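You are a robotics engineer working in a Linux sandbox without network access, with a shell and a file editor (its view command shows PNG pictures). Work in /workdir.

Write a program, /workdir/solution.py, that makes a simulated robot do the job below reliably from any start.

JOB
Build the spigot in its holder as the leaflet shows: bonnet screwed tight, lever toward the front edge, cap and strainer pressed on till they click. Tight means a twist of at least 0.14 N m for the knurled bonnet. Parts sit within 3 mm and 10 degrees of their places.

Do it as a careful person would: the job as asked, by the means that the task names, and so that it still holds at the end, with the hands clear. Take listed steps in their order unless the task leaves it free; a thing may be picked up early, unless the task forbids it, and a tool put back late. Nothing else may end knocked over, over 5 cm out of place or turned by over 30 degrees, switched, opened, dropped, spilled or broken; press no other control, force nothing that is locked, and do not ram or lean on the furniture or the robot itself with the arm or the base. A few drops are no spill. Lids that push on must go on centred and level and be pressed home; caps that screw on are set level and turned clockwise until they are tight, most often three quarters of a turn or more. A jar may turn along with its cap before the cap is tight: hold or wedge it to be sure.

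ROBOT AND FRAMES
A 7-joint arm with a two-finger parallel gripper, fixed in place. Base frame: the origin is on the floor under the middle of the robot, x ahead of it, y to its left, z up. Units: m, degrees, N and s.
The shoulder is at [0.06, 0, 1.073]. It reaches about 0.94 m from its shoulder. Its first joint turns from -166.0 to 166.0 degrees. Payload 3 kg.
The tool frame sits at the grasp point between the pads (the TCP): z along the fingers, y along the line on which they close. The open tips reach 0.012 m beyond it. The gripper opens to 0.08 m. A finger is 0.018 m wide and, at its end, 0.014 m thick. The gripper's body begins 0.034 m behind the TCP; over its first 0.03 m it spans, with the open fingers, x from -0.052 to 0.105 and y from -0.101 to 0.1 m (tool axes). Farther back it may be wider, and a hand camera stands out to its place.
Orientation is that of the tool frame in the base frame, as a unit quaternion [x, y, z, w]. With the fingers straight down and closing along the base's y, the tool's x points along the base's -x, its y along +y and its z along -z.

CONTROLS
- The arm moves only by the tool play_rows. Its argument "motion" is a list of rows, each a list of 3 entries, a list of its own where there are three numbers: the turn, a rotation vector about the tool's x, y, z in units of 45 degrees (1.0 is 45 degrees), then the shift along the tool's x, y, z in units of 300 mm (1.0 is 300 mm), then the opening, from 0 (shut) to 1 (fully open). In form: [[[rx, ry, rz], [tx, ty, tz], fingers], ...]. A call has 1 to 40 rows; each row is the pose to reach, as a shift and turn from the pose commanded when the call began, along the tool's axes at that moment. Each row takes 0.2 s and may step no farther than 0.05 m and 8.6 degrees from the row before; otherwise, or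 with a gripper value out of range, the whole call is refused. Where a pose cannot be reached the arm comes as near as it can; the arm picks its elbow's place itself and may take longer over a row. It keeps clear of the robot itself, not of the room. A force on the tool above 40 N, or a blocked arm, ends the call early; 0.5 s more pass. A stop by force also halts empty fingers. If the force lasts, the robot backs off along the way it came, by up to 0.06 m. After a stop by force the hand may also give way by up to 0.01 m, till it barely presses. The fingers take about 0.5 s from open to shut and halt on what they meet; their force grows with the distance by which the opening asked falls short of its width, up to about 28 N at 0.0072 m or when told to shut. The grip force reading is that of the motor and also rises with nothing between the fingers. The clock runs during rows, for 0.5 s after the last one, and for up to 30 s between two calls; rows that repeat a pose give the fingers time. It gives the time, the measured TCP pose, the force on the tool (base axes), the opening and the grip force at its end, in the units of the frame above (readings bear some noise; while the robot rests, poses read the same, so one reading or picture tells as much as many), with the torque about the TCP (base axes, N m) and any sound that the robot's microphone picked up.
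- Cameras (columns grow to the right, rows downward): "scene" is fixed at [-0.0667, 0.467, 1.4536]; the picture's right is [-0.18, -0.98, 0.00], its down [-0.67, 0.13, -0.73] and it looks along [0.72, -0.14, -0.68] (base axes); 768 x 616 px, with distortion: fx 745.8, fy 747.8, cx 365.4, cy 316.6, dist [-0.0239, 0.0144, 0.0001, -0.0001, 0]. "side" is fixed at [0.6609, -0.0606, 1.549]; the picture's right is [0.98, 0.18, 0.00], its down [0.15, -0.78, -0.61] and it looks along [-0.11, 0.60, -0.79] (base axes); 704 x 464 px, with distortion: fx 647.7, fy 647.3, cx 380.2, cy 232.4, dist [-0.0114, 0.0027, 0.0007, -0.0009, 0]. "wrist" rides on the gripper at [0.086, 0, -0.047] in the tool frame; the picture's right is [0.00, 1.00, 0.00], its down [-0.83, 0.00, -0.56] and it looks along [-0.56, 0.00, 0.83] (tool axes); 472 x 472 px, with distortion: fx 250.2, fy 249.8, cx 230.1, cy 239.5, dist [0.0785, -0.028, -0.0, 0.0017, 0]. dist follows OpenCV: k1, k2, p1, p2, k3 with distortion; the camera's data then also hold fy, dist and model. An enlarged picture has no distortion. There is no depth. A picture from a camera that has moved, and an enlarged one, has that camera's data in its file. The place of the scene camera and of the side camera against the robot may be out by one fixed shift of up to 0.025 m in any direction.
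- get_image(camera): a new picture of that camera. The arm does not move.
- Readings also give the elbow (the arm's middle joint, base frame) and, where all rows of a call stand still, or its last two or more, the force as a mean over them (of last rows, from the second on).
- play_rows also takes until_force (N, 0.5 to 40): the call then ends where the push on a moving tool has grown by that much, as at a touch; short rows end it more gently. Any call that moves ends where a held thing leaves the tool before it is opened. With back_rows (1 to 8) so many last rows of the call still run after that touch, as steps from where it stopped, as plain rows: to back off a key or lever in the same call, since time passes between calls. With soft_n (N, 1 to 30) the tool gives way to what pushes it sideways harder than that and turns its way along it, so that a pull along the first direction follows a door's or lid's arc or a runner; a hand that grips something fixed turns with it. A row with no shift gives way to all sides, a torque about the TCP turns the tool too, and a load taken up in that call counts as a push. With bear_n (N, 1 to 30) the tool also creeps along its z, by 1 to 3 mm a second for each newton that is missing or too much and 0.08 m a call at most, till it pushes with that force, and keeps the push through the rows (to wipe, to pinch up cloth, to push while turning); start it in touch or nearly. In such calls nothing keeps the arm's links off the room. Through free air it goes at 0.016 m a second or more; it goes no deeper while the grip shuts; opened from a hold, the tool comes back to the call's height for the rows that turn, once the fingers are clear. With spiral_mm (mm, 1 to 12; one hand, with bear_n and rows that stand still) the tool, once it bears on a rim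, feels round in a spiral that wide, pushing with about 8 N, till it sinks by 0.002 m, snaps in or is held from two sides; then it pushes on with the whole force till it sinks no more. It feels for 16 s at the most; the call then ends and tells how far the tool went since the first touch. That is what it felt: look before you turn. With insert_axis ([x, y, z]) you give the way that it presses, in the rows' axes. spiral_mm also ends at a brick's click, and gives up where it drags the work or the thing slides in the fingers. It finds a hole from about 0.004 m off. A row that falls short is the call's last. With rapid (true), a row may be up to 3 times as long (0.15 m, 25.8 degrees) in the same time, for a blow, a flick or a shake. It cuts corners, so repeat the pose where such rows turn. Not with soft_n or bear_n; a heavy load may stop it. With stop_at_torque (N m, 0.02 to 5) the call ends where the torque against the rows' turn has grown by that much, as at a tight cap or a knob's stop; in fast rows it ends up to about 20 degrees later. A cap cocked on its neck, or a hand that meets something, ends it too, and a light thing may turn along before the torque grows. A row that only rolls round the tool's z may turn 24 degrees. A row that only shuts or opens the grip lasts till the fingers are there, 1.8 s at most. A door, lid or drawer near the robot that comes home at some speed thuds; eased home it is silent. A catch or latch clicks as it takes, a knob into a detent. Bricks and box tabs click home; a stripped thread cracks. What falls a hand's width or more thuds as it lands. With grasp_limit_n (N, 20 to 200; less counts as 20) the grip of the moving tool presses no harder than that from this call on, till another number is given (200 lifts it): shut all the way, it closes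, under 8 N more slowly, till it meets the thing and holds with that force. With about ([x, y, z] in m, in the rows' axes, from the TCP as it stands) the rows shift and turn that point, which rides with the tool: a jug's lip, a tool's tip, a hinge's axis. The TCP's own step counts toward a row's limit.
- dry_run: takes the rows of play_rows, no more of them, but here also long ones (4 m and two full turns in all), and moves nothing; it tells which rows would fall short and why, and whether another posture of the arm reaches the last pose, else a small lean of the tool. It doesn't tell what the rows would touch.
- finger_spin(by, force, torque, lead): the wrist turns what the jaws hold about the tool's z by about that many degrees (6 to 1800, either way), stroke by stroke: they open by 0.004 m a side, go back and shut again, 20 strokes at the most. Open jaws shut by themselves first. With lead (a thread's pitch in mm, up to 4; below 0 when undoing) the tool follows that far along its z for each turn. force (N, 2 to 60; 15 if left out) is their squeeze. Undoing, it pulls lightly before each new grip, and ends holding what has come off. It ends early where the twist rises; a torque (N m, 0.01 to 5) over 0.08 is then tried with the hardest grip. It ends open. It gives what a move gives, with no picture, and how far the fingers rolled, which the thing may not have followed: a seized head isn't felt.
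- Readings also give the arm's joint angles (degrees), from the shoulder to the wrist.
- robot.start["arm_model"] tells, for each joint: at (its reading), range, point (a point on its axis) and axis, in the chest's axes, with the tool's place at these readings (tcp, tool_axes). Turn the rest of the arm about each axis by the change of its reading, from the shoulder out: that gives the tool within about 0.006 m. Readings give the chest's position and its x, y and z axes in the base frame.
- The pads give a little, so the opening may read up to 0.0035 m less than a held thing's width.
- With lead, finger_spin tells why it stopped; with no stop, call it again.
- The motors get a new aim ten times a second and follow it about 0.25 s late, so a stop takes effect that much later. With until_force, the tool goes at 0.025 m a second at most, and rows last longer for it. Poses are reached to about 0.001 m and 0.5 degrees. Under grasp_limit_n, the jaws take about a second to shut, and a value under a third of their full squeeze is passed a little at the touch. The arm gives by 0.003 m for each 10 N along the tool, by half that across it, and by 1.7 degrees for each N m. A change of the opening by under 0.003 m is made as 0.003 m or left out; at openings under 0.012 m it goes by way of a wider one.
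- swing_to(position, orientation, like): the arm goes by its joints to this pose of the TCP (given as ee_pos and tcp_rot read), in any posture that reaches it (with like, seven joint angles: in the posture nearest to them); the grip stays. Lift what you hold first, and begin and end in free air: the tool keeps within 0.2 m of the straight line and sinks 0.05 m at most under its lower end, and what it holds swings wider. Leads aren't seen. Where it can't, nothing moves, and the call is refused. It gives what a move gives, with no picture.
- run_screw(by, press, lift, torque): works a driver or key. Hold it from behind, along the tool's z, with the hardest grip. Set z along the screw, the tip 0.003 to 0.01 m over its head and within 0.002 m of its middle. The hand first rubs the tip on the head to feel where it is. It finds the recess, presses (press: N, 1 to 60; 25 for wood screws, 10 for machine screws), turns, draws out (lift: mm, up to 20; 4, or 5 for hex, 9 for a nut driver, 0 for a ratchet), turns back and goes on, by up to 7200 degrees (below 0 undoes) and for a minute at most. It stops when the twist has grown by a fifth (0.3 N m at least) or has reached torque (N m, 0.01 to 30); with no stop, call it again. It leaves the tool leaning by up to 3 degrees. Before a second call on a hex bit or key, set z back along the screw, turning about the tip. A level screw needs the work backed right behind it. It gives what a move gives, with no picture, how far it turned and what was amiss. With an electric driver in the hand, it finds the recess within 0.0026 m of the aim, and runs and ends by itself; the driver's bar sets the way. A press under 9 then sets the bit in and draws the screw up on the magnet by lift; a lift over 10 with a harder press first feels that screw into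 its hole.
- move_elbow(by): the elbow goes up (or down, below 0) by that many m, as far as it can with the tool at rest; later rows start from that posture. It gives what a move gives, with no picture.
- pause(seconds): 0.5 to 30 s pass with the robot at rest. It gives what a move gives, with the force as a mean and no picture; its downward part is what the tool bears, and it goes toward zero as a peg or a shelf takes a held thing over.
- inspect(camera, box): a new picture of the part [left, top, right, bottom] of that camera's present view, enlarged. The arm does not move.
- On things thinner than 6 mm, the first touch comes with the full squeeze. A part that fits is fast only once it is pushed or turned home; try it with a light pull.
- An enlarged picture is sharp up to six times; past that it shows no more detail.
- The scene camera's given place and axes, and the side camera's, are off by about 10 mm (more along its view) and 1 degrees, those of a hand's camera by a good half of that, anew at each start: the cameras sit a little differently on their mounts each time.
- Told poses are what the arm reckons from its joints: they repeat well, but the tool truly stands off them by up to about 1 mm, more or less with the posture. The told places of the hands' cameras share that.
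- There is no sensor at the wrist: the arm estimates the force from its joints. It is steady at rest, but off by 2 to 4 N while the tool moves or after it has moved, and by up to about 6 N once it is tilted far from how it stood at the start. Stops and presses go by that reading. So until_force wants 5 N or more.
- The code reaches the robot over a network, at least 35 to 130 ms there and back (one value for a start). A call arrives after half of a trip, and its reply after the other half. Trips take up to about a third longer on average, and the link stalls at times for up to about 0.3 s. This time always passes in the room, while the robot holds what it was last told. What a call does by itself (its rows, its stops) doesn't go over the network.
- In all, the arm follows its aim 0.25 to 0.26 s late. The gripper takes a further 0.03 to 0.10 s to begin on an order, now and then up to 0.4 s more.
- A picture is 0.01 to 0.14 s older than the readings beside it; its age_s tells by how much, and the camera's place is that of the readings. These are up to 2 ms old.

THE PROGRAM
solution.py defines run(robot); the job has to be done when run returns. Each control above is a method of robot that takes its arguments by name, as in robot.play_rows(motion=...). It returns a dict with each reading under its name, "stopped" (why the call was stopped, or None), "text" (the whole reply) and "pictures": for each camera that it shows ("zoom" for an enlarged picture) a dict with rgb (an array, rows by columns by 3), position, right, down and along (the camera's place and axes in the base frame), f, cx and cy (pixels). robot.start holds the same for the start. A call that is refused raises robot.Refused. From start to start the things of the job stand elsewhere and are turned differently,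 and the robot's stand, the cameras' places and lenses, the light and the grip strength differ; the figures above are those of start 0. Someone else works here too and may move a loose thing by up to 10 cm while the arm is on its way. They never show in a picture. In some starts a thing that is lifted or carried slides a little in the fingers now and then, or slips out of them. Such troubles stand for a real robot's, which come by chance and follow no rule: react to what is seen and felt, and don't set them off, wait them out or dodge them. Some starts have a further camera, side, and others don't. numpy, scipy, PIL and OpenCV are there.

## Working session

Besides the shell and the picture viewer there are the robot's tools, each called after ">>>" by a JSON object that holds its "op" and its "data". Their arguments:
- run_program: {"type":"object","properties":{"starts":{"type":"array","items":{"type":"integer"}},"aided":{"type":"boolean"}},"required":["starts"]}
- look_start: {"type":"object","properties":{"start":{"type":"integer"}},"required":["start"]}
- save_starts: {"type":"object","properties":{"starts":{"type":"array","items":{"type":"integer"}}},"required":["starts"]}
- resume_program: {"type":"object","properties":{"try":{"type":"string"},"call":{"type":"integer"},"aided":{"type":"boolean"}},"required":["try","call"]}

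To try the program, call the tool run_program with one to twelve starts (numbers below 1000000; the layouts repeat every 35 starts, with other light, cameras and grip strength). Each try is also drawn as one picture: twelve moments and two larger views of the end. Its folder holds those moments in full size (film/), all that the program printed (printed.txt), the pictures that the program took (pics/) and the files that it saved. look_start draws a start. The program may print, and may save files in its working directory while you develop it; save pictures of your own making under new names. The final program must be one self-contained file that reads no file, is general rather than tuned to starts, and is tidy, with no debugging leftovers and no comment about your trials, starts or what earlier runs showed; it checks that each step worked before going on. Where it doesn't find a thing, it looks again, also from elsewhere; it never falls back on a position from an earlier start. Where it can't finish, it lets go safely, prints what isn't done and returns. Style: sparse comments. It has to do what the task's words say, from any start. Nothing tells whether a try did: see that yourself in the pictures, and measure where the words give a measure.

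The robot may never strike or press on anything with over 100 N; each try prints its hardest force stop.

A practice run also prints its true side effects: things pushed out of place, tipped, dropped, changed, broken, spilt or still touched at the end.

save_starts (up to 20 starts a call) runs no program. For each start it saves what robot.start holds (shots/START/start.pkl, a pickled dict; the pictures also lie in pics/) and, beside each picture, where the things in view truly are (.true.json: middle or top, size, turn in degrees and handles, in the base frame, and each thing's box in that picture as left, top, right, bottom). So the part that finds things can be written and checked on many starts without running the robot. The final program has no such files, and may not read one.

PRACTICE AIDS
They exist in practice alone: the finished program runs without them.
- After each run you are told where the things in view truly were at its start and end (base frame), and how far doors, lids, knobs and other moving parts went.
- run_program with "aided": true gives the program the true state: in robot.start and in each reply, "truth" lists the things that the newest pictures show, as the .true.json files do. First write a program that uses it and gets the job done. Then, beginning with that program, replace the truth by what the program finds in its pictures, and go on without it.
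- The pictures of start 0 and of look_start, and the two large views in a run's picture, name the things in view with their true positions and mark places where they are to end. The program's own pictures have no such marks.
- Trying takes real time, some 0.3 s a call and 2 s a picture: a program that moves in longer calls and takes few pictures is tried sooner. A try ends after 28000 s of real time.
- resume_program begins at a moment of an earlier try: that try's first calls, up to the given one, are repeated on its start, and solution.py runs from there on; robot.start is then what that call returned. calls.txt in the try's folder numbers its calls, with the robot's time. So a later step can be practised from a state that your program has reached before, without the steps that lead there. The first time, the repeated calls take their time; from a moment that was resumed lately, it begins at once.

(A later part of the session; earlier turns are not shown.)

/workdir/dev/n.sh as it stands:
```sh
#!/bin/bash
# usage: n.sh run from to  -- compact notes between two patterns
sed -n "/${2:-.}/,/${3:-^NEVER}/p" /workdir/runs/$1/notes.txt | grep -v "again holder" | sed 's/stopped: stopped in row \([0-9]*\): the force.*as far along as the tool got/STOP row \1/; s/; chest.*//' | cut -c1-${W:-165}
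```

```bash
cd /workdir && cat src/h_plan.py src/g_room.py
```

```text
# ---------------------------------------------------------------- grasps

class Grip(NamedTuple):
    """A place where a part can be pinched."""
    width: float
    span: tuple             # the heights over which it is so wide
    floor: float = -99.0    # the fingers keep above this height,
    pads: float = -99.0     # and their middle above this one
    turns: tuple = tuple(range(0, 360, 15))
    at: tuple = (0, 0)
    cost: float = 0.0


class Part(NamedTuple):
    """Where a part goes and how it is held. It goes in along its own -z."""
    base: str               # what it goes into or onto
    seat: np.ndarray        # its pose in the base's frame
    period: int             # the turn about its z that leaves it alike; 0 for any
    mouth: float            # it meets the base this far from its seat,
    caught: float           # can't fall off from here on
    drop: float             # and is let go here
    grips: list
    force: float = 8.0      # the push with which it is put in


class Press(NamedTuple):
    """How the fingertips push a part home."""
    top: float              # the height on it that they bear on
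    opening: float
    force: float
    aside: float = 0.0      # the tool's offset from its axis
    leaves: float = 0.0     # how far from its seat the fingers meet the base


class Hold(NamedTuple):
    lying: np.ndarray       # the part's pose, or one that looks alike
    grasp: np.ndarray       # the tool's pose in that frame
    grip: Grip
    across: bool = True     # the fingers close across the part's z, not along it

    @property
    def width(self):
        return self.grip.width

    def firm(self):
        """Whether enough of the part lies on the pads."""
        low, high = self.grip.span
        x, _, z = apply(inv(self.grasp), np.linspace((*self.grip.at, low), (*self.grip.at, high), 40)).T
        return not self.across or np.mean((abs(x) < 8.3) & (abs(z - PAD) < 8.3)) * (high - low) > 3.6


PARTS = dict(
    body=Part("holder", shift(z=FLOOR), 360, 22, 5, 0,
              [Grip(34.1, (1, 35), 23.2, turns=(0, 15, 30, 150, 165, 180, 195, 210, 330, 345)),
               Grip(44.1, (25.6, 34), 26.3, turns=(90, 270), at=(5, 0), cost=8)]),
    liner=Part("body", shift(z=4), 90, 32, 28.8, 17.5, [Grip(26.0, (1, 29.5), 16)], force=13),
    core=Part("liner", np.eye(4), 180, 32, 14, 0, [Grip(10.0, (30, 44.3), 34.2)]),
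    seal=Part("core", shift(z=32.4), 0, 36, 29, 22, [Grip(25.7, (-2.3, 2.3), -5), Grip(25.7, (-2.3, 2.3), -1.9, cost=3)]),
    bonnet=Part("body", shift(z=27.5), 0, 43, 7.8, 6, [Grip(42.0, (0, 20), 7.5), Grip(42.0, (0, 20), pads=7, cost=4)]),
    lever=Part("core", shift(z=44.6), 360, 22, 7, 0,
               [Grip(width, (0, 12), 1.6, turns=(a, a + 180), at=(0, y), cost=1.5 * k)
                for k, (width, a, y) in enumerate([(19.9, 90, 0), (12, 90, -23), (61.9, 0, -21.1), (12, 90, -40)])]),
    cap=Part("core", shift(z=57.0), 0, 10, 4.5, 1.5, [Grip(17.0, (0, 12.4), 2), Grip(17.0, (0, 12.4), pads=2, cost=4)]),
    gasket=Part("body", SHANK @ shift(z=30.1), 0, 35, 29.2, 20, [Grip(31.8, (-3, 3), pads=0, cost=7), Grip(31.8, (-3, 4), -2.6, cost=12)]),
    strainer=Part("body", SHANK @ shift(z=47), 0, 16, 7, 0, [Grip(23.0, (0, 16), pads=13)], force=13))
PRESSES = dict(
    liner=[Press(30, 13, 26, leaves=1.5), Press(30, 16, 26, aside=18)],
    seal=[Press(2.35, 13, 24)], cap=[Press(14.9, 0, 28)], gasket=[Press(3.05, 21, 10)], strainer=[Press(40, 0, 28)])
CLICKING = "cap", "strainer"
ON_SHANK = "gasket", "strainer"

SIDE, OVER = turn(Y, 90), turn(X, 180)
RESTING = {name: [shift(z=-apply(T, SHAPES[name].corners)[:, 2].min()) @ T for T in ways] for name, ways in dict(
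    body=[np.eye(4), turn(X, 90), turn(X, -90), OVER], liner=[np.eye(4), SIDE], core=[np.eye(4), SIDE],
    seal=[np.eye(4)], bonnet=[np.eye(4), SIDE, OVER], lever=[np.eye(4), SIDE], cap=[np.eye(4), SIDE, OVER],
    gasket=[SIDE, np.eye(4)], strainer=[SIDE, np.eye(4), OVER]).items()}
REVERSED = dict(seal=OVER, gasket=OVER, liner=shift(z=30) @ OVER, lever=shift(z=12) @ turn(Y, 180))
ON_REST = dict(seal=[shift(0, 56, 14.85)], gasket=[shift(z=21.85) @ SIDE],
               strainer=[shift(0, -56, 18.2) @ turn(Z, a) @ shift(x=-16) @ turn(Y, 93.4) for a in (0, 180)])


def attitudes(name):
    """Turns of a part, about 15 degrees apart, that cover the ways in which it can come to lie."""
    if name in ("body", "lever"):
        tips = [np.eye(4)] + [turn(Y if name == "body" else X, a) for a in (-14, 14)]
        return [turn(Z, a) @ tip @ frame(T[:3, :3], 0 * X) for T in RESTING[name] for tip in tips for a in range(0, 360, 12)]
    return [turn(Z, a) @ turn(Y, polar) for polar in range(0, 91 if name in REVERSED else 181, 15)
            for a in np.linspace(0, 360, 1 + int(24 * np.sin(np.radians(polar))), endpoint=False)]


TILTS = [k * a for a in (10, 20, 25, 29, 34, 40, 45, 52, 60, 70, 80, 90, 100, 110, 120, 135, 150, 165) for k in (1, -1)] + [0, 180]
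OFF_CENTRE = [(0, 0), (0, -1.5), (0, -2.9), (0, -4), (0, -5), (4.5, 0), (-4.5, 0), (4.5, -2.5), (-4.5, -2.5)]
YAWS = [turn(Z, a) for a in range(0, 360, 20)]
PAD = 3.3       # the pads' middle lies this far beyond the TCP
PLAY = 8.0      # the fingers open this much wider than a part
HOVER = 5.0     # a part waits this far from the mouth of its base
BACK = shift(z=-45)


@cache
def touch(floor, azimuth, tilt, pads=-99.0):
    """The tool's pose, in a part's frame, with the pads astride its z and the fingers' lowest corner at floor."""
    reach = 8.7 * abs(np.cos(np.radians(tilt))) + 9 * abs(np.sin(np.radians(tilt)))
    return turn(Z, azimuth) @ shift(z=max(floor + reach, pads)) @ DOWN @ turn(Y, tilt) @ shift(z=-PAD)


def poke(top, azimuth, tilt):
    """The tool's pose, in a part's frame, with the fingertips, or their leading corners, on its z at top."""
    return turn(Z, azimuth) @ shift(z=top) @ DOWN @ turn(Y, tilt) @ shift(x=9 * np.sign(tilt), z=-12)


def cheapest(costs, extra):
    """The index with the least costs[k] + extra(k), or None. extra is slow and never below 0."""
    best, least = None, np.inf
    for k in np.argsort(costs):
        if costs[k] >= least:
            break
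        cost = costs[k] + extra(k)
        if cost < least:
            best, least = k, cost
    return best


def drops(part):
    """Where a part may be let go, each with a cost."""
    return [(part.drop + k * (part.caught - part.drop), 4 * k) for k in (0, 0.25, 0.5)]


def all_holds(name, lying):
    part, heights = PARTS[name], SHAPES[name].corners[:, 2]
    for T in [lying, lying @ REVERSED[name]] if name in REVERSED else [lying]:
        for grip in part.grips:
            yield from (Hold(T, shift(*grip.at) @ touch(grip.floor, a, t, grip.pads), grip) for a in grip.turns for t in TILTS)
    # Taken by its wall the gasket stays round; a hold by the ends frees what has rolled against something.
    places = [(-19.4, 9), (19.4, 9)] if name == "gasket" else [(0, PAD)] * (name in ("liner", "core", "cap", "strainer"))
    ends, middle = Grip(np.ptp(heights), (0, 0), cost=4 * (name != "gasket")), shift(z=(heights.min() + heights.max()) / 2)
    yield from (Hold(lying, middle @ turn(Z, a) @ F @ shift(*place) @ turn(X, 90), ends, False)
                for place in places for F in (np.eye(4), OVER) for a in range(0, 360, 15))


def releases(name, grasp, width):
    """The ways to leave a held part over the origin: (cost, its pose when let go, its pose once it has settled)."""
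    shape, along, closing = SHAPES[name], grasp[:3, 2], grasp[:3, 1]
    size = np.ptp(shape.corners, axis=0)
    steady = np.degrees(np.arctan2(size[:2].min(), size[2]))

    def lying(down):
        y = unit(closing - down * (closing @ down))
        T = frame([np.cross(down, y), y, -down], 0 * X)
        return shift(*-apply(T, shape.middle)[:2], -apply(T, shape.corners)[:, 2].min()) @ T

    for rank, way in enumerate(RESTING[name]):
        sideways = abs(way[2, 2]) < 0.5
        down = unit(along * (1, 1, 0)) if sideways and name not in ("body", "lever") else -way[2, :3]
        down = -down if name in REVERSED and down @ along < 0 else down
        lean = between(down, along)
        for tip in (0, 9, 19, 30) if abs(down @ closing) < 0.5 else ():
            if tip <= min(lean, 0.78 * (90 - steady) if sideways else 0.55 * steady) and lean - tip < 66:
                T = lying(turn(unit(np.cross(down, along)), tip)[:3, :3] @ down)
                up = (T @ grasp)[2]
                height = max(0.3 - up[3] - min((HAND @ up[:3]).min() - 3, (fingers(width + PLAY) @ up[:3]).min()), 0)
                if height < 18:
                    yield 25 * rank + tip / 3 + height, shift(z=height) @ T, lying(down)


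class Planner:
    """Chooses how to hold a part, so that the hand has room both where it lies and where it goes."""

    def __init__(self, room):
        self.room, self.failures, self.used, self.crowded = room, [], [], []

    def costs(self, poses):
        """How awkward each tool pose is for the arm."""
        poses, which = np.unique(np.reshape(poses, (-1, 4, 4)).round(4) + 0.0, axis=0, return_inverse=True)
        lean, cost = np.degrees(np.arccos(np.clip(-poses[:, 2, 2], -1, 1))), np.full(len(poses), np.inf)
        fair = np.flatnonzero((lean < 66) & (abs(poses[:, 2, 1]) < 0.72))
        if len(fair):
            slack = self.room.joints.solve(poses[fair])[0]
            roll = np.array([self.room.joints.roll(T) for T in poses[fair]])
            cost[fair] = (lean[fair] / 20) ** 1.5 + ((roll + 40) / 110) ** 2 + np.maximum(25 - slack, 0) / 7
            cost[fair[slack < 5]] = np.inf
        return cost[which.ravel()]

    def pick_cost(self, name, hold):
        """The cost of taking a part from where it lies."""
        tool, opening = hold.lying @ hold.grasp, hold.width + PLAY
        way = [tool @ shift(z=-d) for d in (0, 12, 25, 45)]
        if not hold.firm() or self.room.gap(way, opening) < 0.7:
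            return np.inf
        shut = self.room.gap([tool, shift(z=20) @ tool], max(hold.width - 5, 0), ignore=(name, "bench"))
        tight = max(8 - self.room.gap(way, opening, ignore=(name, "bench", "rest")), 0) / 2 + 2 * max(2 - shut, 0)
        return np.inf if shut < 0.7 else tight + 3 * sum(near(T, tool, 2, 12) for T in self.failures)

    def place_cost(self, name, tool, width, axis, need):
        """The cost of bringing a part along axis toward its seat, where the tool has that pose, and where to let go."""
        part = PARTS[name]
        for drop, cost in drops(part):
            way = [shift(*d * axis) @ tool for d in np.linspace(drop, part.mouth + HOVER, 5)]
            away = [way[0] @ shift(z=-d) for d in (0, 10, 25, 45)]
            gap = self.room.gap(way, width, ignore=(name,), enough=need)
            if gap > need and (gap := min(gap, self.room.gap(away, width + PLAY, ignore=(name,), enough=need))) > need:
                sightline = apply(way[0], np.linspace(1, 0.6, 6)[:, None] * MOUNT[:3, 3])
                tight = max(8 - self.room.gap(way, None, ignore=(name,)), 0) + max(14 - self.room.clearance(sightline, ignore=(name,)), 0)
                return cost + tight / 3 + 2 * max(1.5 - gap, 0), drop
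        return np.inf, None

    def holds(self, name, lying, tool):
        """The ways to hold a part that the arm can reach, and their costs from where the tool is."""
        holds = list(all_holds(name, lying))
        for hold, cost in zip(holds, self.costs([hold.lying @ hold.grasp for hold in holds])):
            if cost < np.inf:
                elsewhere = np.trace((hold.lying @ hold.grasp)[:3, :3].T @ tool[:3, :3]) < 2.93
                yield hold, cost + hold.grip.cost + 0.6 * elsewhere

    def choose(self, name, options, end_cost):
        """The best hold among options, each a hold, an end and a cost to which end_cost(hold, end) adds; or None."""
        picks, count = {}, len(OFF_CENTRE)

        def moved(i):
            hold, (x, z) = options[i // count][0], OFF_CENTRE[i % count]
            return hold._replace(grasp=hold.grasp @ shift(x * hold.across, 0, z))

        def extra(i):
            hold, end, _ = options[i // count]
            key = id(hold), i % count
            if key not in picks:
                picks[key] = self.pick_cost(name, moved(i))
            return picks[key] if picks[key] == np.inf else picks[key] + end_cost(moved(i), end)

        best = cheapest(np.add.outer([cost for *_, cost in options], abs(np.array(OFF_CENTRE)).sum(1) / 3).ravel(), extra)
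        return None if best is None else moved(best)

    def toward(self, name, lying, tool, ends):
        """The options for taking a part to any of the poses ends."""
        options = [(hold, T, cost) for hold, cost in self.holds(name, lying, tool) for T in ends]
        return [(hold, T, cost + more) for (hold, T, cost), more in zip(options, self.costs([T @ hold.grasp for hold, T, _ in options]))]

    def plan(self, name, lying, seat, tool):
        """The hold by which a part goes straight to its seat, or None."""
        known = {}

        def end_cost(hold, T):
            key = ((T @ hold.grasp).round(2) + 0.0).tobytes(), hold.width
            if key not in known:
                known[key] = self.place_cost(name, T @ hold.grasp, hold.width, seat[:3, 2], 0.6)[0]
            return known[key]

        return self.choose(name, self.toward(name, lying, tool, [seat @ turn(Z, a) for a in range(0, 360, PARTS[name].period or 15)]), end_cost)

    def deliver(self, name, seat, held, width):
        """For a part that is held so: the best of the poses alike to seat and where to let go, or None."""
        seats = [seat @ turn(Z, a) for a in range(0, 360, PARTS[name].period or 5)]
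        place = cache(lambda k: self.place_cost(name, seats[k] @ inv(held), width, seat[:3, 2], 0))
        best = cheapest(self.costs([T @ inv(held) for T in seats]), lambda k: place(k)[0])
        return None if best is None else (seats[best], place(best)[1])

    def free_spots(self, name):
        """Places on the bench with room all round."""
        room = self.room
        places = apply(room.poses["holder"], grid((160, 120, 0), 20) - 25 * Y) * (1, 1, 0) + room.level * Z
        others = [shape_of(other).distance(apply(inv(T), places + 5 * Z)) for other, T in room.poses.items() if other != name]
        reach = norm((places - room.joints.shoulder)[:, :2], axis=1)
        score = np.minimum(np.min(others, 0), 80) - np.maximum(abs(reach - 560) - 90, 0) / 3
        score[norm(places - room.poses["holder"][:3, 3], axis=1) < 110] -= 40
        for point in self.crowded:
            score[norm(places - point, axis=1) < 160] -= 40
        return peaks(places, score + 100, 0, 60, 3)

    def leave(self, name, grasp, width, spots):
        """For a part that is held so, the best of its releases on one of the spots; the cost is infinite if there is none."""
        ways = [(cost + 2 * k, shift(*spot) @ R @ T, shift(*spot) @ R @ settled)
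                for cost, T, settled in releases(name, grasp, width) for k, spot in enumerate(spots) for R in YAWS]
        costs = np.add([way[0] for way in ways], self.costs([T @ grasp for _, T, _ in ways]))

        @cache
        def extra(k):
            tool = ways[k][1] @ grasp
            way = [tool @ shift(z=-d) for d in (0, 12, 25, 45)] + [shift(z=25) @ tool]
            gap = self.room.gap(way, width + PLAY, ignore=(name, "bench"), enough=2)
            return np.inf if gap < 2 else max(15 - gap, 0) / 2 + 10 * sum(near(T, ways[k][2], 30, 50) for T in self.used)

        best = cheapest(costs, extra)
        return (np.inf, None, None) if best is None else (costs[best] + extra(best), *ways[best][1:])

    def plan_aside(self, name, lying, tool):
        """The hold by which a part is moved to a free spot, the right way up if that can be, or None."""
        spots, options = self.free_spots(name), []
        for hold, cost in self.holds(name, lying, tool):
            least = min((way[0] + (between(-Z, (way[1] @ hold.grasp)[:3, 2]) / 20) ** 1.5 for way in releases(name, hold.grasp, hold.width)), default=np.inf)
            options.append((hold, least, cost + least))
        return self.choose(name, options, lambda hold, least: max(self.leave(name, hold.grasp, hold.width, spots)[0] - least - 3, 0))

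    def blocker(self, name, loose, tool):
        """A loose part that keeps the hand from another, or None."""
        room, lying = self.room.copy(), self.room.poses[name]
        for other in sorted(loose, key=lambda other: norm((room.poses[other] - lying)[:3, 3]))[:5]:
            del room.poses[other]
            if Planner(room).plan_aside(name, lying, tool):
                return other
        return None

    def plan_shift(self, name, lying, goal, tool):
        """The hold by which a part on the holder is eased to a pose close by, or None."""
        def end_cost(hold, T):
            end = T @ hold.grasp
            return 0 if self.room.gap([end, end @ shift(z=-20), end @ BACK], hold.width + PLAY, ignore=(name,)) > 0.7 else np.inf

        return self.choose(name, [option for option in self.toward(name, lying, tool, [goal]) if option[0].across], end_cost)

    def pressing(self, name, press, seat, short):
        """The tool's pose when it has pushed a part, now short of its seat, as far as that press goes, or None."""
        tools = [seat @ poke(press.top + press.leaves, a, t) @ shift(y=press.aside) for a in range(0, 360, 15) for t in TILTS if abs(t) <= 90]
        ignore = (name, PARTS[name].base) if press.aside else (name,)

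        def extra(k):
            way = [shift(*d * seat[:3, 2]) @ tools[k] for d in np.linspace(1.5, short + 4, 3)]
            gap = self.room.gap(way + [way[-1] @ BACK, way[-1] @ shift(z=-20)], press.opening, ignore=ignore)
            return np.inf if gap < 0.5 else max(1.5 - gap, 0) * 2 + max(10 - self.room.gap(way, None, ignore=ignore), 0) / 2

        best = cheapest(self.costs(tools), extra)
        return None if best is None else tools[best]


def hemmed_in(room, tool):
    """The parts that would be out of the hand's way to their seats by the time that their turn comes."""
    future = room.copy()
    for name, part in PARTS.items():
        seat = future.poses[part.base] @ part.seat
        if name in future.poses and Planner(future).plan(name, future.poses[name], seat, tool) is None:
            yield name
        future.poses[name] = seat


# ---------------------------------------------------------------- keeping clear

HAND = hand_shape().skin(10)
FINGERS = finger_shape(20).skin(3.5)


def fingers(opening):
    return FINGERS + np.sign(FINGERS) * Y * (opening - 20) / 2


def shape_of(name):
    return SHAPES[name.split()[0]]


@cache
def skin_of(name):
    return SHAPES[name].skin(4)


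class Room:
    """What stands where, and how near the robot comes to it."""

    def __init__(self, joints, level=TABLE, poses=()):
        self.joints, self.level, self.poses = joints, level, dict(poses)

    def copy(self):
        return Room(self.joints, self.level, self.poses)

    def clearance(self, points, radius=0.0, ignore=()):
        """The least gap between balls round points and the room, up to 30 mm."""
        least = 30 if "bench" in ignore else min(30, points[:, 2].min() - radius - self.level + 0.5)
        for name, T in self.poses.items():
            shape = shape_of(name)
            near = norm(points - apply(T, shape.middle), axis=1) < shape.radius + radius + max(least, 0)
            if name not in ignore and near.any():
                least = min(least, shape.distance(apply(inv(T), points[near])).min() - radius)
        return least

    def gap(self, poses, opening, load=None, ignore=(), enough=0.5, spare=3):
        """The least gap between the room and the robot with its load, which is points in the tool's frame.

        With an opening of None the fingers don't count. Once the gap is below enough, it isn't worked out further.
        There is no gap unless the joints keep spare degrees from their limits."""
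        poses, least = np.array(poses), 30
        for points, radius in (HAND, 3), (None if opening is None else fingers(opening), 0), (load, 0):
            if points is not None:
                placed = points @ poses[:, :3, :3].transpose(0, 2, 1) + poses[:, None, :3, 3]
                least = min(least, self.clearance(placed.reshape(-1, 3), radius, ignore))
            if least < enough:
                return least
        slack, joints, _ = self.joints.solve(poses)
        elbow, wrist, flange = joints[:, 3], joints[:, 4], poses[:, :3, 3] - 207 * poses[:, :3, 2]
        links = np.vstack([wrist + k * (elbow - wrist) for k in (0, 0.15, 0.3, 0.45, 0.6)] + [(wrist + flange) / 2])
        return min(least, self.clearance(links, 68, ignore)) if slack.min() > spare else -np.inf

    def route(self, A, B, opening, load=None):
        """The lowest way from A to B that goes up, across and down with room to spare, or None."""
        need = max(min(self.gap([A, B], opening, load, enough=-3, spare=-2), 8) - 1.5, -3)
        for need, last in (need, B), (need, B @ shift(z=-40)), (min(need, 0.3), B):
            for height in min(A[2, 3], last[2, 3]) + np.array([0, 15, 30, 50, 70, 90, 120, 160, 210, 280]):
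                up, over = (shift(z=max(height - T[2, 3], 0)) @ T for T in (A, last))
                across = [up] + self.joints.path(up, over, 15)
                ends = [T for a, b in ((A, up), (over, last), (last, B)) for T in self.joints.path(a, b, 15)]
                if self.gap(across, opening, load, enough=12) > 12 and self.gap(ends, opening, load, enough=need, spare=-2) > need:
                    legs = [self.joints.path(a, b, 30) for a, b in pairwise([A, up, over, last, B]) if not np.allclose(a, b)]
                    return [T for leg in legs for T in leg + leg[-1:]][:-1] or [B]
        return None
```

```bash
cd /workdir && cat src/i_bench.py
```

```text
# ---------------------------------------------------------------- looking about

class Unfinished(Exception):
    """The job can't go on."""


    """A step went wrong and is worth another try."""


FOUND = 0.45    # the share of a thing's edges that a picture must show
COLOURS = dict(seal=(1.5, 1.1), cap=(0.1, -0.3), gasket=(-0.45, -0.25), grey=(0.15, 0.07), wood=(0.95, 0.42))


class Bench:
    """Looks the bench over and keeps track of what is where."""

    def __init__(self, robot):
        self.arm = Arm(robot)
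        self.room = Room(self.arm.joints)
        self.poses = self.room.poses
        self.built, self.doubts, self.fallen, self.last_seen = [], [], set(), {}
        self.holding, self.held = None, None

    def aimed(self, point, distance, roll, tilt):
        """The tool pose whose camera looks at a point from a distance, with the last joint near roll."""
        T = turn(Z, heading(point - self.arm.joints.shoulder) - roll) @ DOWN @ turn(Y, tilt)
        camera = T @ MOUNT
        return shift(*(point - distance * camera[:3, 2] - camera[:3, 3])) @ T

    def parking(self):
        """An easy pose for the arm, high over the bench."""
        shoulder = self.arm.joints.shoulder
        return shift(*shoulder[:2], TABLE + 310) @ turn(Z, heading(self.poses["holder"][:3, 3] - shoulder)) @ shift(500) @ turn(Z, 45) @ DOWN

    def soar(self, goal):
        """Goes up above all that stands on the bench, and on to a pose there."""
        arm = self.arm
        arm.move(shift(z=max(TABLE + 310 - arm.aim[2, 3], 0)) @ arm.aim, 40)
        arm.swing(goal)

    def go(self, goal):
        """Travels to a pose; where the arm gets stuck, it begins afresh from high up. False if it doesn't get there."""
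        arm = self.arm
        for retry in False, True:
            load = apply(self.held, skin_of(self.holding)) if self.holding else None
            way = self.room.route(arm.aim, goal, max(arm.opening, arm.asked), load)
            if way is None: note("   no route", arm.aim, goal)
            if way is None:
                break
            stopped = arm.travel(way)
            if near(arm.tool, goal, 4, 2):
                return True
            note("   stuck", stopped, arm.tool, goal, arm.reply["joint angles"])
            if retry or "held thing" in str(stopped):
                break
            self.soar(self.parking())
        return False

    def overlook(self, point, tilts=(34, 42, 50, 58, 66), rolls=(-160, -130)):
        """A wide picture of the bench round a point, from above all that stands there; None if out of reach."""
        arm = self.arm
        goals = [self.aimed(point, 405 / np.cos(np.radians(tilt - 34)), roll, tilt) for tilt in tilts for roll in rolls]
        for goal, slack in zip(goals, arm.joints.solve(goals)[0]):
            if slack > 12:
                arm.asked = 80
                if not ("leaflet" in self.poses and self.go(goal)):
                    self.soar(goal)
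                return arm.look(point, 2000)
        return None

    def others(self, name):
        things = [(shape_of(other), T) for other, T in self.poses.items() if other != name]
        if self.holding not in (None, name):
            things.append((SHAPES[self.holding], self.arm.tool @ self.held))
        return things

    def sight(self, name, T, size=None):
        """A close picture of a thing, which knows what may hide parts of it."""
        shape = shape_of(name)
        middle = apply(T, shape.middle)
        view = self.arm.look(middle, size or min(2 * shape.radius + 14, 190))
        view.screens = [(finger_shape(self.arm.opening), view.tool, 0.3)]
        view.screens += [(other, P, -0.1) for other, P in self.others(name)
                         if norm(apply(P, other.middle) - middle) < other.radius + shape.radius + 40]
        note("   sight", name, view, [(shape, T)])
        return view

    def likeness(self, name, T, view, least=0.1):
        """How much of a part's near side has the part's colour in a view; 0 if less than the share least is in sight."""
        shape, points = SHAPES[name], apply(T, skin_of(name))
        facing = shape.distance(apply(inv(T), points - unit(view.eye - points))) < -0.4
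        near = points[facing & ~hidden(points, view.eye, [(shape, T, -0.3)])]
        seen = near[view.inside(view.project(near)) & ~hidden(near, view.eye, view.screens)]
        tint = np.transpose([sample(channel, view.project(seen)) for channel in tints(view)[:2]]) - self.bench[:2]
        colours = np.array(list(COLOURS))[norm(tint[:, None] - list(COLOURS.values()), axis=2).argmin(1)]
        return np.mean(colours == (name if name in COLOURS else "grey")) if len(seen) > least * len(near) else 0

    def credible(self, name, T, score, view, least=0.1):
        """Glossy parts mirror other colours, so the better the edges fit, the less is asked of the colour."""
        return score > 0.36 and self.likeness(name, T, view, least) > np.clip(1.1 - score, 0.3, 0.6)

    def vantage_points(self):
        """Where the holder seems to be in the fixed cameras' pictures, and then all round the robot."""
        shoulder = self.arm.joints.shoulder
        for camera, picture in self.arm.robot.start["pictures"].items():
            if camera != "wrist":
                yield from holder_spots(View(picture, told_pose(picture)), shoulder)[:2]
        for bearing in (0, 45, 90, -45, -90):
            yield apply(turn(Z, bearing), 600 * X) + (shoulder[0], shoulder[1], TABLE)

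    def find_holder(self):
        for point in self.vantage_points():
            overview = self.overlook(point, (58, 50, 66, 42, 34))
            for spot in holder_spots(overview, self.arm.joints.shoulder)[:2] if overview else ():
                view = self.sight("holder", shift(*spot), 190)
                guesses = [shift(*spot) @ turn(Z, yaw) for yaw in range(0, 180, 10)]
                T, score = search(SHAPES["holder"], guesses, [view], (30, 30, 0), 3, (30, 30, 10, 1, 1, 20))
                note("holder", T, score)
                if score > 0.55:
                    self.poses["holder"] = arrow_first(view, T)
                    self.sightings, self.pads, self.leaflet_score = [(view, self.poses["holder"])], [], 0.3
                    self.learn_camera()
                    overview.pose = self.arm.camera(overview.tool)
                    self.bench = bench_tints(overview, self.poses["holder"])
                    note("bench", self.bench * 10)
                    return self.note_leaflet(overview)
        raise Unfinished("the holder was not found")

    def learn_camera(self):
        """Works out how the wrist camera sits on its mount from the open fingers and the views of the holder so far."""
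        arm = self.arm
        if not self.pads:
            views = [arm.look(apply(arm.tool, (5, y, -4)), 52) for y in (-50, 50)]
            T, score = search(SHAPES["pads"], [arm.tool], views, (15, 15, 15), 1.5, (10, 10, 10, 1, 1, 1))
            self.pads = [(view, T) for view in views] * bool(score > 0.6)
        arm.eye_error, self.poses["holder"], misfit = calibrate(self.sightings, self.pads, self.poses["holder"])
        self.room.level = self.poses["holder"][2, 3]
        note("calibration", len(self.sightings), len(self.pads), arm.eye_error, self.poses["holder"], misfit)
        return misfit

    def circle(self, point, count):
        """Takes the camera round a point, and yields at so many places."""
        for roll, tilt, distance in (-150, 5, 190), (-60, 5, 180), (40, 5, 190), (-100, 10, 220), (0, 10, 230), (-150, 25, 200), (-20, 34, 260):
            goal, self.arm.asked = self.aimed(point, distance, roll, tilt), 80
            if count and self.room.gap([goal], 80) > 15 and self.go(goal):
                count -= 1
                yield

    def circle_holder(self):
        """Close views of the holder from several sides make that exact."""
        for _ in self.circle(apply(self.poses["holder"], SHAPES["holder"].middle), 6):
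            view = self.sight("holder", self.poses["holder"], 135)
            T, score = search(SHAPES["holder"], [self.poses["holder"]], [view], (6, 6, 4), 2, (10, 10, 10, 2, 2, 2), keep=2)
            if score > FOUND:
                self.sightings.append((view, T))
                if self.learn_camera() < 2.5 and len(self.sightings) > 3:
                    return
        raise Unfinished("the wrist camera could not be matched to the holder")

    def note_leaflet(self, overview):
        T, score = find_leaflet(overview, self.poses["holder"])
        if score > self.leaflet_score:
            self.poses["leaflet"], self.leaflet_score = T, score

    def note_bottles(self, overview):
        for place in find_bottles(overview, self.poses["holder"]):
            known = [name for name, T in self.poses.items() if "bottle" in name and norm(T[:3, 3] - place) < 30]
            self.poses[known[0] if known else f"bottle {place.round()}"] = shift(*place)

    def find_rest(self, overview):
        """The rest, and whichever of its parts are still wanted and lie on it."""
        shape, centre = SHAPES["rest"], overview.on_level(overview.centre, self.room.level)
        slack, before = (10, 10, 0.3, 0, 0, 10), self.poses.get("rest")
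        T = before
        if T is None or refine(shape, T, [overview], slack, (3, 1.5))[1] < FOUND:
            T = search(shape, [shift(*centre) @ turn(Z, a) for a in range(0, 180, 6)], [overview], (300, 300, 0), 5, slack)[0]
        view = self.sight("rest", T)
        view.screens = view.screens[:1]
        T, score = search(shape, [T], [view], (6, 6, 0), 2, slack)
        note("rest", T, score)
        if score < 0.55 or norm(T[:3, 3] - self.poses["holder"][:3, 3]) > 330:
            return
        redness = tints(view)[1]
        self.poses["rest"] = T = max((T, T @ turn(Z, 180)), key=lambda P: P[:3, 0] @ before[:3, 0] if before is not None else
                                     sample(redness, view.project(apply(P, 9.5 * RING + (0, 56, 17.2)))).mean())
        moved = before is not None and abs(T - before).max() > 3
        for name, places in ON_REST.items():
            if name not in self.poses or moved and name not in self.built and near(self.poses[name], before @ places[0], 40, 181):
                view = self.sight(name, T @ places[0], 85)
                P, score = search(SHAPES[name], [T @ P for P in places], [view], (15, 15, 0), 1.5, (5, 5, 0.7, 3, 3, 3))
                note(name, "on rest", inv(T) @ P, score, view, [(SHAPES[name], P)])
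                if score > FOUND and self.credible(name, P, score, view, 0.4):
                    self.poses[name] = P

    def fits(self, view, spot, names, extent):
        """For each way in which one of the named parts can lie, its best fit round a spot: (score, name, pose)."""
        foot = shift(spot[0], spot[1], self.room.level)
        for name in names:
            shape = SHAPES[name]
            for T in RESTING[name][:None if name in self.fallen else 1]:
                T = shift(*-apply(T, shape.middle) * (1, 1, 0)) @ T
                upright = abs(T[2, 2]) > 0.9
                yaws = range(0, (PARTS[name].period or 1) if upright else 360, 10)
                T, score = search(shape, [foot @ turn(Z, a) @ T for a in yaws], [view], (extent, extent, 0), 2, (10, 10, 0.7, 1, 1, 15))
                if score > 0.3 and upright and PARTS[name].period:
                    T, score = swivel(shape, T, [view], PARTS[name].period)
                if self.credible(name, T, score, view, 0.5) and self.room.clearance(apply(T, skin_of(name)), ignore=("bench",)) > -3:
                    yield score, name, T

    def identify(self, spot, names):
        """Takes a close picture of a spot, and a second of what shows there, and notes which of the named parts it is."""
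        for extent in (36, 16):
            view = self.sight("body", shift(spot[0], spot[1], self.room.level - 10), 150)
            score, name, T = max(self.fits(view, spot, names, extent), key=lambda fit: fit[0], default=(0, None, None))
            note("spot", inv(self.poses["holder"]) @ shift(*spot), name, score, view, [(SHAPES[name], T)] if name else [])
            if not name:
                return
            spot = apply(T, SHAPES[name].middle)
            if score > 0.72:
                break
        if score > FOUND:
            self.poses[name] = T

    def examine(self, name, spot):
        """Looks round a spot from several sides for a part that may lie anyhow and on anything. True if it is there."""
        shape, centre = SHAPES[name], np.r_[spot[:2], self.room.level]
        views = [self.sight(name, shift(*centre + 20 * Z - shape.middle), 170) for _ in self.circle(centre + 20 * Z, 3)]
        screens, best, least = [view.screens for view in views], None, FOUND
        for view in views:
            view.screens = view.screens[:1]
        offsets = grid((36, 36, 60), 3) + 60 * Z
        room = np.min([offsets[:, 2]] + [other.distance(apply(inv(T), centre + offsets)) for other, T in self.others(name)], 0)
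        guesses = [shift(*centre) @ R @ shift(*-shape.middle) for R in attitudes(name)]
        heights = [centre[2] - apply(T, shape.corners)[:, 2].min() for T in guesses]
        found = candidates(shape, [(T, offsets[(room > h / 2 - 1) & (room < h + 12)]) for T, h in zip(guesses, heights)], views, 3, 10)
        tips = [shift(*shape.middle) @ turn(tip) @ shift(*-shape.middle) for tip in grid((9, 9, 0), 4.5)]
        found = candidates(shape, [(T @ tip, grid((4, 4, 4), 1)) for T in found for tip in tips], views, 1, 14)
        for view, hiding in zip(views, screens):
            view.screens = hiding
        found = [refine(shape, T, views, (5, 5, 5, 12, 12, 12), (1.6, 1))[0] for T in found]
        for T in sorted(found, key=lambda T: -support(shape, T, views, reach=1))[:4]:
            T = swivel(shape, T, views, PARTS[name].period)[0]
            T = refine(shape, T, views, (3, 3, 3, 6, 6, 6), (1.6, 0.8))[0]
            singles = [(*refine(shape, T, [view], (0.6, 0.6, 0.6, 1, 1, 1), (0.8, 0.4, 0.25)), view) for view in views]
            overlap = max(-3 - self.room.clearance(apply(T, skin_of(name)), ignore=(name,)), 0)
            score = np.mean(sorted(score * self.credible(name, P, score, view) for P, score, view in singles)[-2:]) - overlap / 25
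            note('      try', T, np.array([10 * s[1] for s in singles]), np.array([10 * self.likeness(name, s[0], s[2]) for s in singles]), self.room.clearance(apply(T, skin_of(name)), ignore=(name,)))
            if score > least:
                best, least = T, score
        note("examined", name, inv(self.poses["holder"]) @ shift(*centre), best, least, *([views[0], [(shape, best)]] if best is not None else []))
        if best is not None:
            self.poses[name] = best
        return best is not None

    def missing(self):
        return [name for name in PARTS if name not in self.poses]

    def stations(self):
        points = apply(self.poses["holder"], [(140, -50, 0), (-200, -10, 0), (0, -140, 0), (0, 90, 0), (220, 40, 0)])
        return [(point, (-160, -130)) for point in points] + [(point, (-20, -60)) for point in points[:3]]

    def scan(self, point, rolls, effort):
        """Looks for the missing parts round a point. Returns the spots where something else seems to lie."""
        overview, tried = self.overlook(point, rolls=rolls), []
        if not overview:
            return []
        self.note_leaflet(overview)
        self.note_bottles(overview)
        if any(name not in self.poses for name in ON_REST):
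            self.find_rest(overview)
        while True:
            known = self.others(None) + [(finger_shape(80), overview.tool)]
            spots = part_spots(overview, self.poses["holder"], known, 0.004 if effort else 0.012)
            fresh = [spot for spot in spots if all(norm(spot - other) > 22 for other in tried)]
            if not fresh or not self.missing() or len(tried) > 8 + effort:
                return spots
            tried.append(fresh[0])
            self.identify(fresh[0], self.missing())

    def survey(self):
        """Looks the bench over on both sides of the holder, and from more places while a part is missing."""
        for k, station in enumerate(self.stations()):
            self.scan(*station, k)
            if k > 0 and not self.missing():
                return
            if k > 1:
                self.fallen.update(self.missing())
        note("survey failed", self.missing())

    def hunt(self, name):
        """Looks for a part that has gone astray, first round where it was last seen. True if it is found."""
        last, examined = np.r_[self.last_seen.get(name, self.poses["holder"][:3, 3])[:2], self.room.level], []
        for k, station in enumerate([(last, (-160, -130))] + self.stations()):
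            spots = self.scan(*station, k)[:3]
            if name in self.poses and (name not in self.fallen or self.examine(name, apply(self.poses.pop(name), SHAPES[name].middle))):
                return True
            if k > 1:
                self.fallen.add(name)
            spots += [last, self.poses["holder"][:3, 3]]
            spots += [apply(self.poses["rest"], y * Y) for y in (-56, 0, 56) if "rest" in self.poses]
            for spot in sorted(spots, key=lambda spot: norm(spot - last)) if name in self.fallen else ():
                if len(examined) < 14 and all(norm(spot - other) > 30 for other in examined):
                    examined.append(spot)
                    if self.examine(name, spot):
                        return True
        return False
```

```bash
cd /workdir && W=190 dev/n.sh 056_start20 "DONE survey" "END" | tail -60
```

```text
c156    push -3.8 lag 2.2 [-1.0, -1.4, 3.2] [0.3, 0.4, 2.8] False
c157    push -2.8 lag 4.7 [-0.8, -1.3, 6.7] [0.2, 0.3, 2.8] False
c158    push -2.8 lag 7.1 [-2.0, -3.7, 12.6] [0.3, 0.4, 2.7] False
c159    push -2.7 lag 9.4 [-1.6, -3.0, 15.5] [0.1, 0.4, 2.5] False
c160    push -2.5 lag 11.4 [-3.2, -2.7, 19.1] [-0.1, 0.2, 2.0] False
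c161    push -2.0 lag 13.2 [-1.8, -2.2, 23.0] [0.2, 0.3, 1.3] False
c162    push -1.3 lag 15.6 [-3.7, -4.3, 27.9] [0.3, 0.3, 1.2] False
c166    again body [0.04 0.04 0.01 | -0.0 -0.0 0.2] 0.68 #62
c167 liner on base [0.2 -0.0 1.2 | z -0.031 0.005 0.999 yaw 89.8] 0.66 #63
c167 liner felt 1.19 seen 1.23
c167 liner press lean 0 roll -33
c170    again body [-0.05 -0.00 0.01 | -0.0 -0.0 -0.0] 0.71 #65
c172    push -5.0 lag 0.4 [0.4, -0.9, -0.4] [0.2, 0.1, 2.9] False
c173    push -2.9 lag 1.5 [1.0, -1.0, 1.6] [0.2, 0.3, 1.5] False
c174    push -1.5 lag 3.9 [1.0, -1.4, 6.7] [0.2, 0.2, 1.4] False
c175    push -1.4 lag 6.3 [0.0, -2.8, 10.8] [0.3, 0.2, 1.3] False
c176    push -1.3 lag 8.5 [1.0, -2.4, 15.1] [0.3, 0.3, 1.0] False
c177    push -1.0 lag 10.5 [1.6, -2.4, 18.2] [0.5, 0.5, 0.5] False
c178    push -0.5 lag 12.9 [0.9, -3.6, 22.6] [0.5, 0.5, 0.4] False
c179    push -0.4 lag 15.4 [1.7, -2.8, 26.1] [0.4, 0.5, 0.4] False
c180    push -0.4 lag 17.8 [-0.6, -3.6, 31.5] [0.6, 0.5, 0.3] False
c184    again body [-0.35 -0.00 0.01 | 0.0 0.0 0.1] 0.71 #67
c185 liner on base [0.3 -0.1 0.7 | z -0.040 0.008 0.999 yaw 89.8] 0.68 #68
c185 liner felt 0.31 seen 0.66
c185    truth [('body', [0.435, 0.555, 0.792], 0.0, 0), ('liner', [0.435, 0.556, 0.794], 90.0, 3)]
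c185 DONE liner
c185 core plan lean 0 roll -42 G [-0.0 0.0 46.2 | z 0.000 -0.000 -1.000 yaw 105.0] 10.00
c187    stayed 0.73 [0.6, -0.4, 0.7] moved 0.73 [0.6, -0.4, 0.7]
c187 core lies [385.6 386.2 739.3 | z 0.001 -0.001 1.000 yaw 166.3] 0.73 change [0.58 -0.39 0.73 | 0.0 0.0 -0.7] #69
c187 core plan lean 0 roll -56 G [-0.0 0.0 46.2 | z 0.000 -0.000 -1.000 yaw 120.0] 10.00
c190    stayed 0.79 [0.1, -0.1, -0.2] moved 0.79 [0.1, -0.1, -0.2]
c190 core lies [385.6 386.3 739.0 | z 0.001 -0.000 1.000 yaw 167.4] 0.79 change [0.13 -0.10 -0.24 | -0.0 -0.1 1.1] #70
c194 in hand [0.2 -0.4 45.8 | z -0.000 0.004 -1.000 yaw 119.0] 0.77 change [0.0, -0.8, 0.0] [0.2, 0.0, 0.1] open 9.80 23.00 #71
c194 core deliver lean 0 roll 27 drop 0.0
c197 in hand [0.2 -0.2 45.8 | z -0.002 0.001 -1.000 yaw 119.1] 0.76 change [0.0, 0.1, 0.0] [-0.2, 0.1, 0.2] open 9.80 23.20 #72
c199    again body [0.09 -0.15 0.01 | 0.0 0.0 0.0] 0.79 #74
c201 in hand [0.2 -0.2 45.8 | z -0.001 0.000 -1.000 yaw 119.1] 0.74 change [0.0, 0.0, -0.0] [-0.0, -0.0, -0.0] open 9.80 23.60 #75
c204 in hand [0.2 -0.2 45.8 | z -0.003 0.001 -1.000 yaw 118.6] 0.61 change [-0.1, -0.0, 0.1] [0.0, 0.1, -0.5] open 9.80 23.50 #76
c204 core inserted [-0.11 0.12 -0.28 | 0.1 0.1 0.4] [0.7, 1.1, 0.1] False
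c208    again body [-0.20 -0.12 -0.00 | 0.0 -0.0 0.1] 0.81 #78
c209 core on base [0.31 0.11 -0.01 | -0.6 -0.2 1.1] 0.72 #79
c209 DONE core
c209 blocker None
c209 FAILED Traceback (most recent call last):
  File "solution.py", line 2174, in run
    job.build()
    ~~~~~~~~~^^
  File "solution.py", line 2094, in build
    self.persist(self.fit, name)
    ~~~~~~~~~~~~^^^^^^^^^^^^^^^^
  File "solution.py", line 2062, in persist
    return step(*arguments)
  File "solution.py", line 2044, in fit
    self.make_room(name)
    ~~~~~~~~~~~~~~^^^^^^
  File "solution.py", line 2077, in make_room
    raise Unfinished(f"the {name} can't be reached")
<run_path>.Unfinished: the seal can't be reached

c210 END cpu 100 real 490
```

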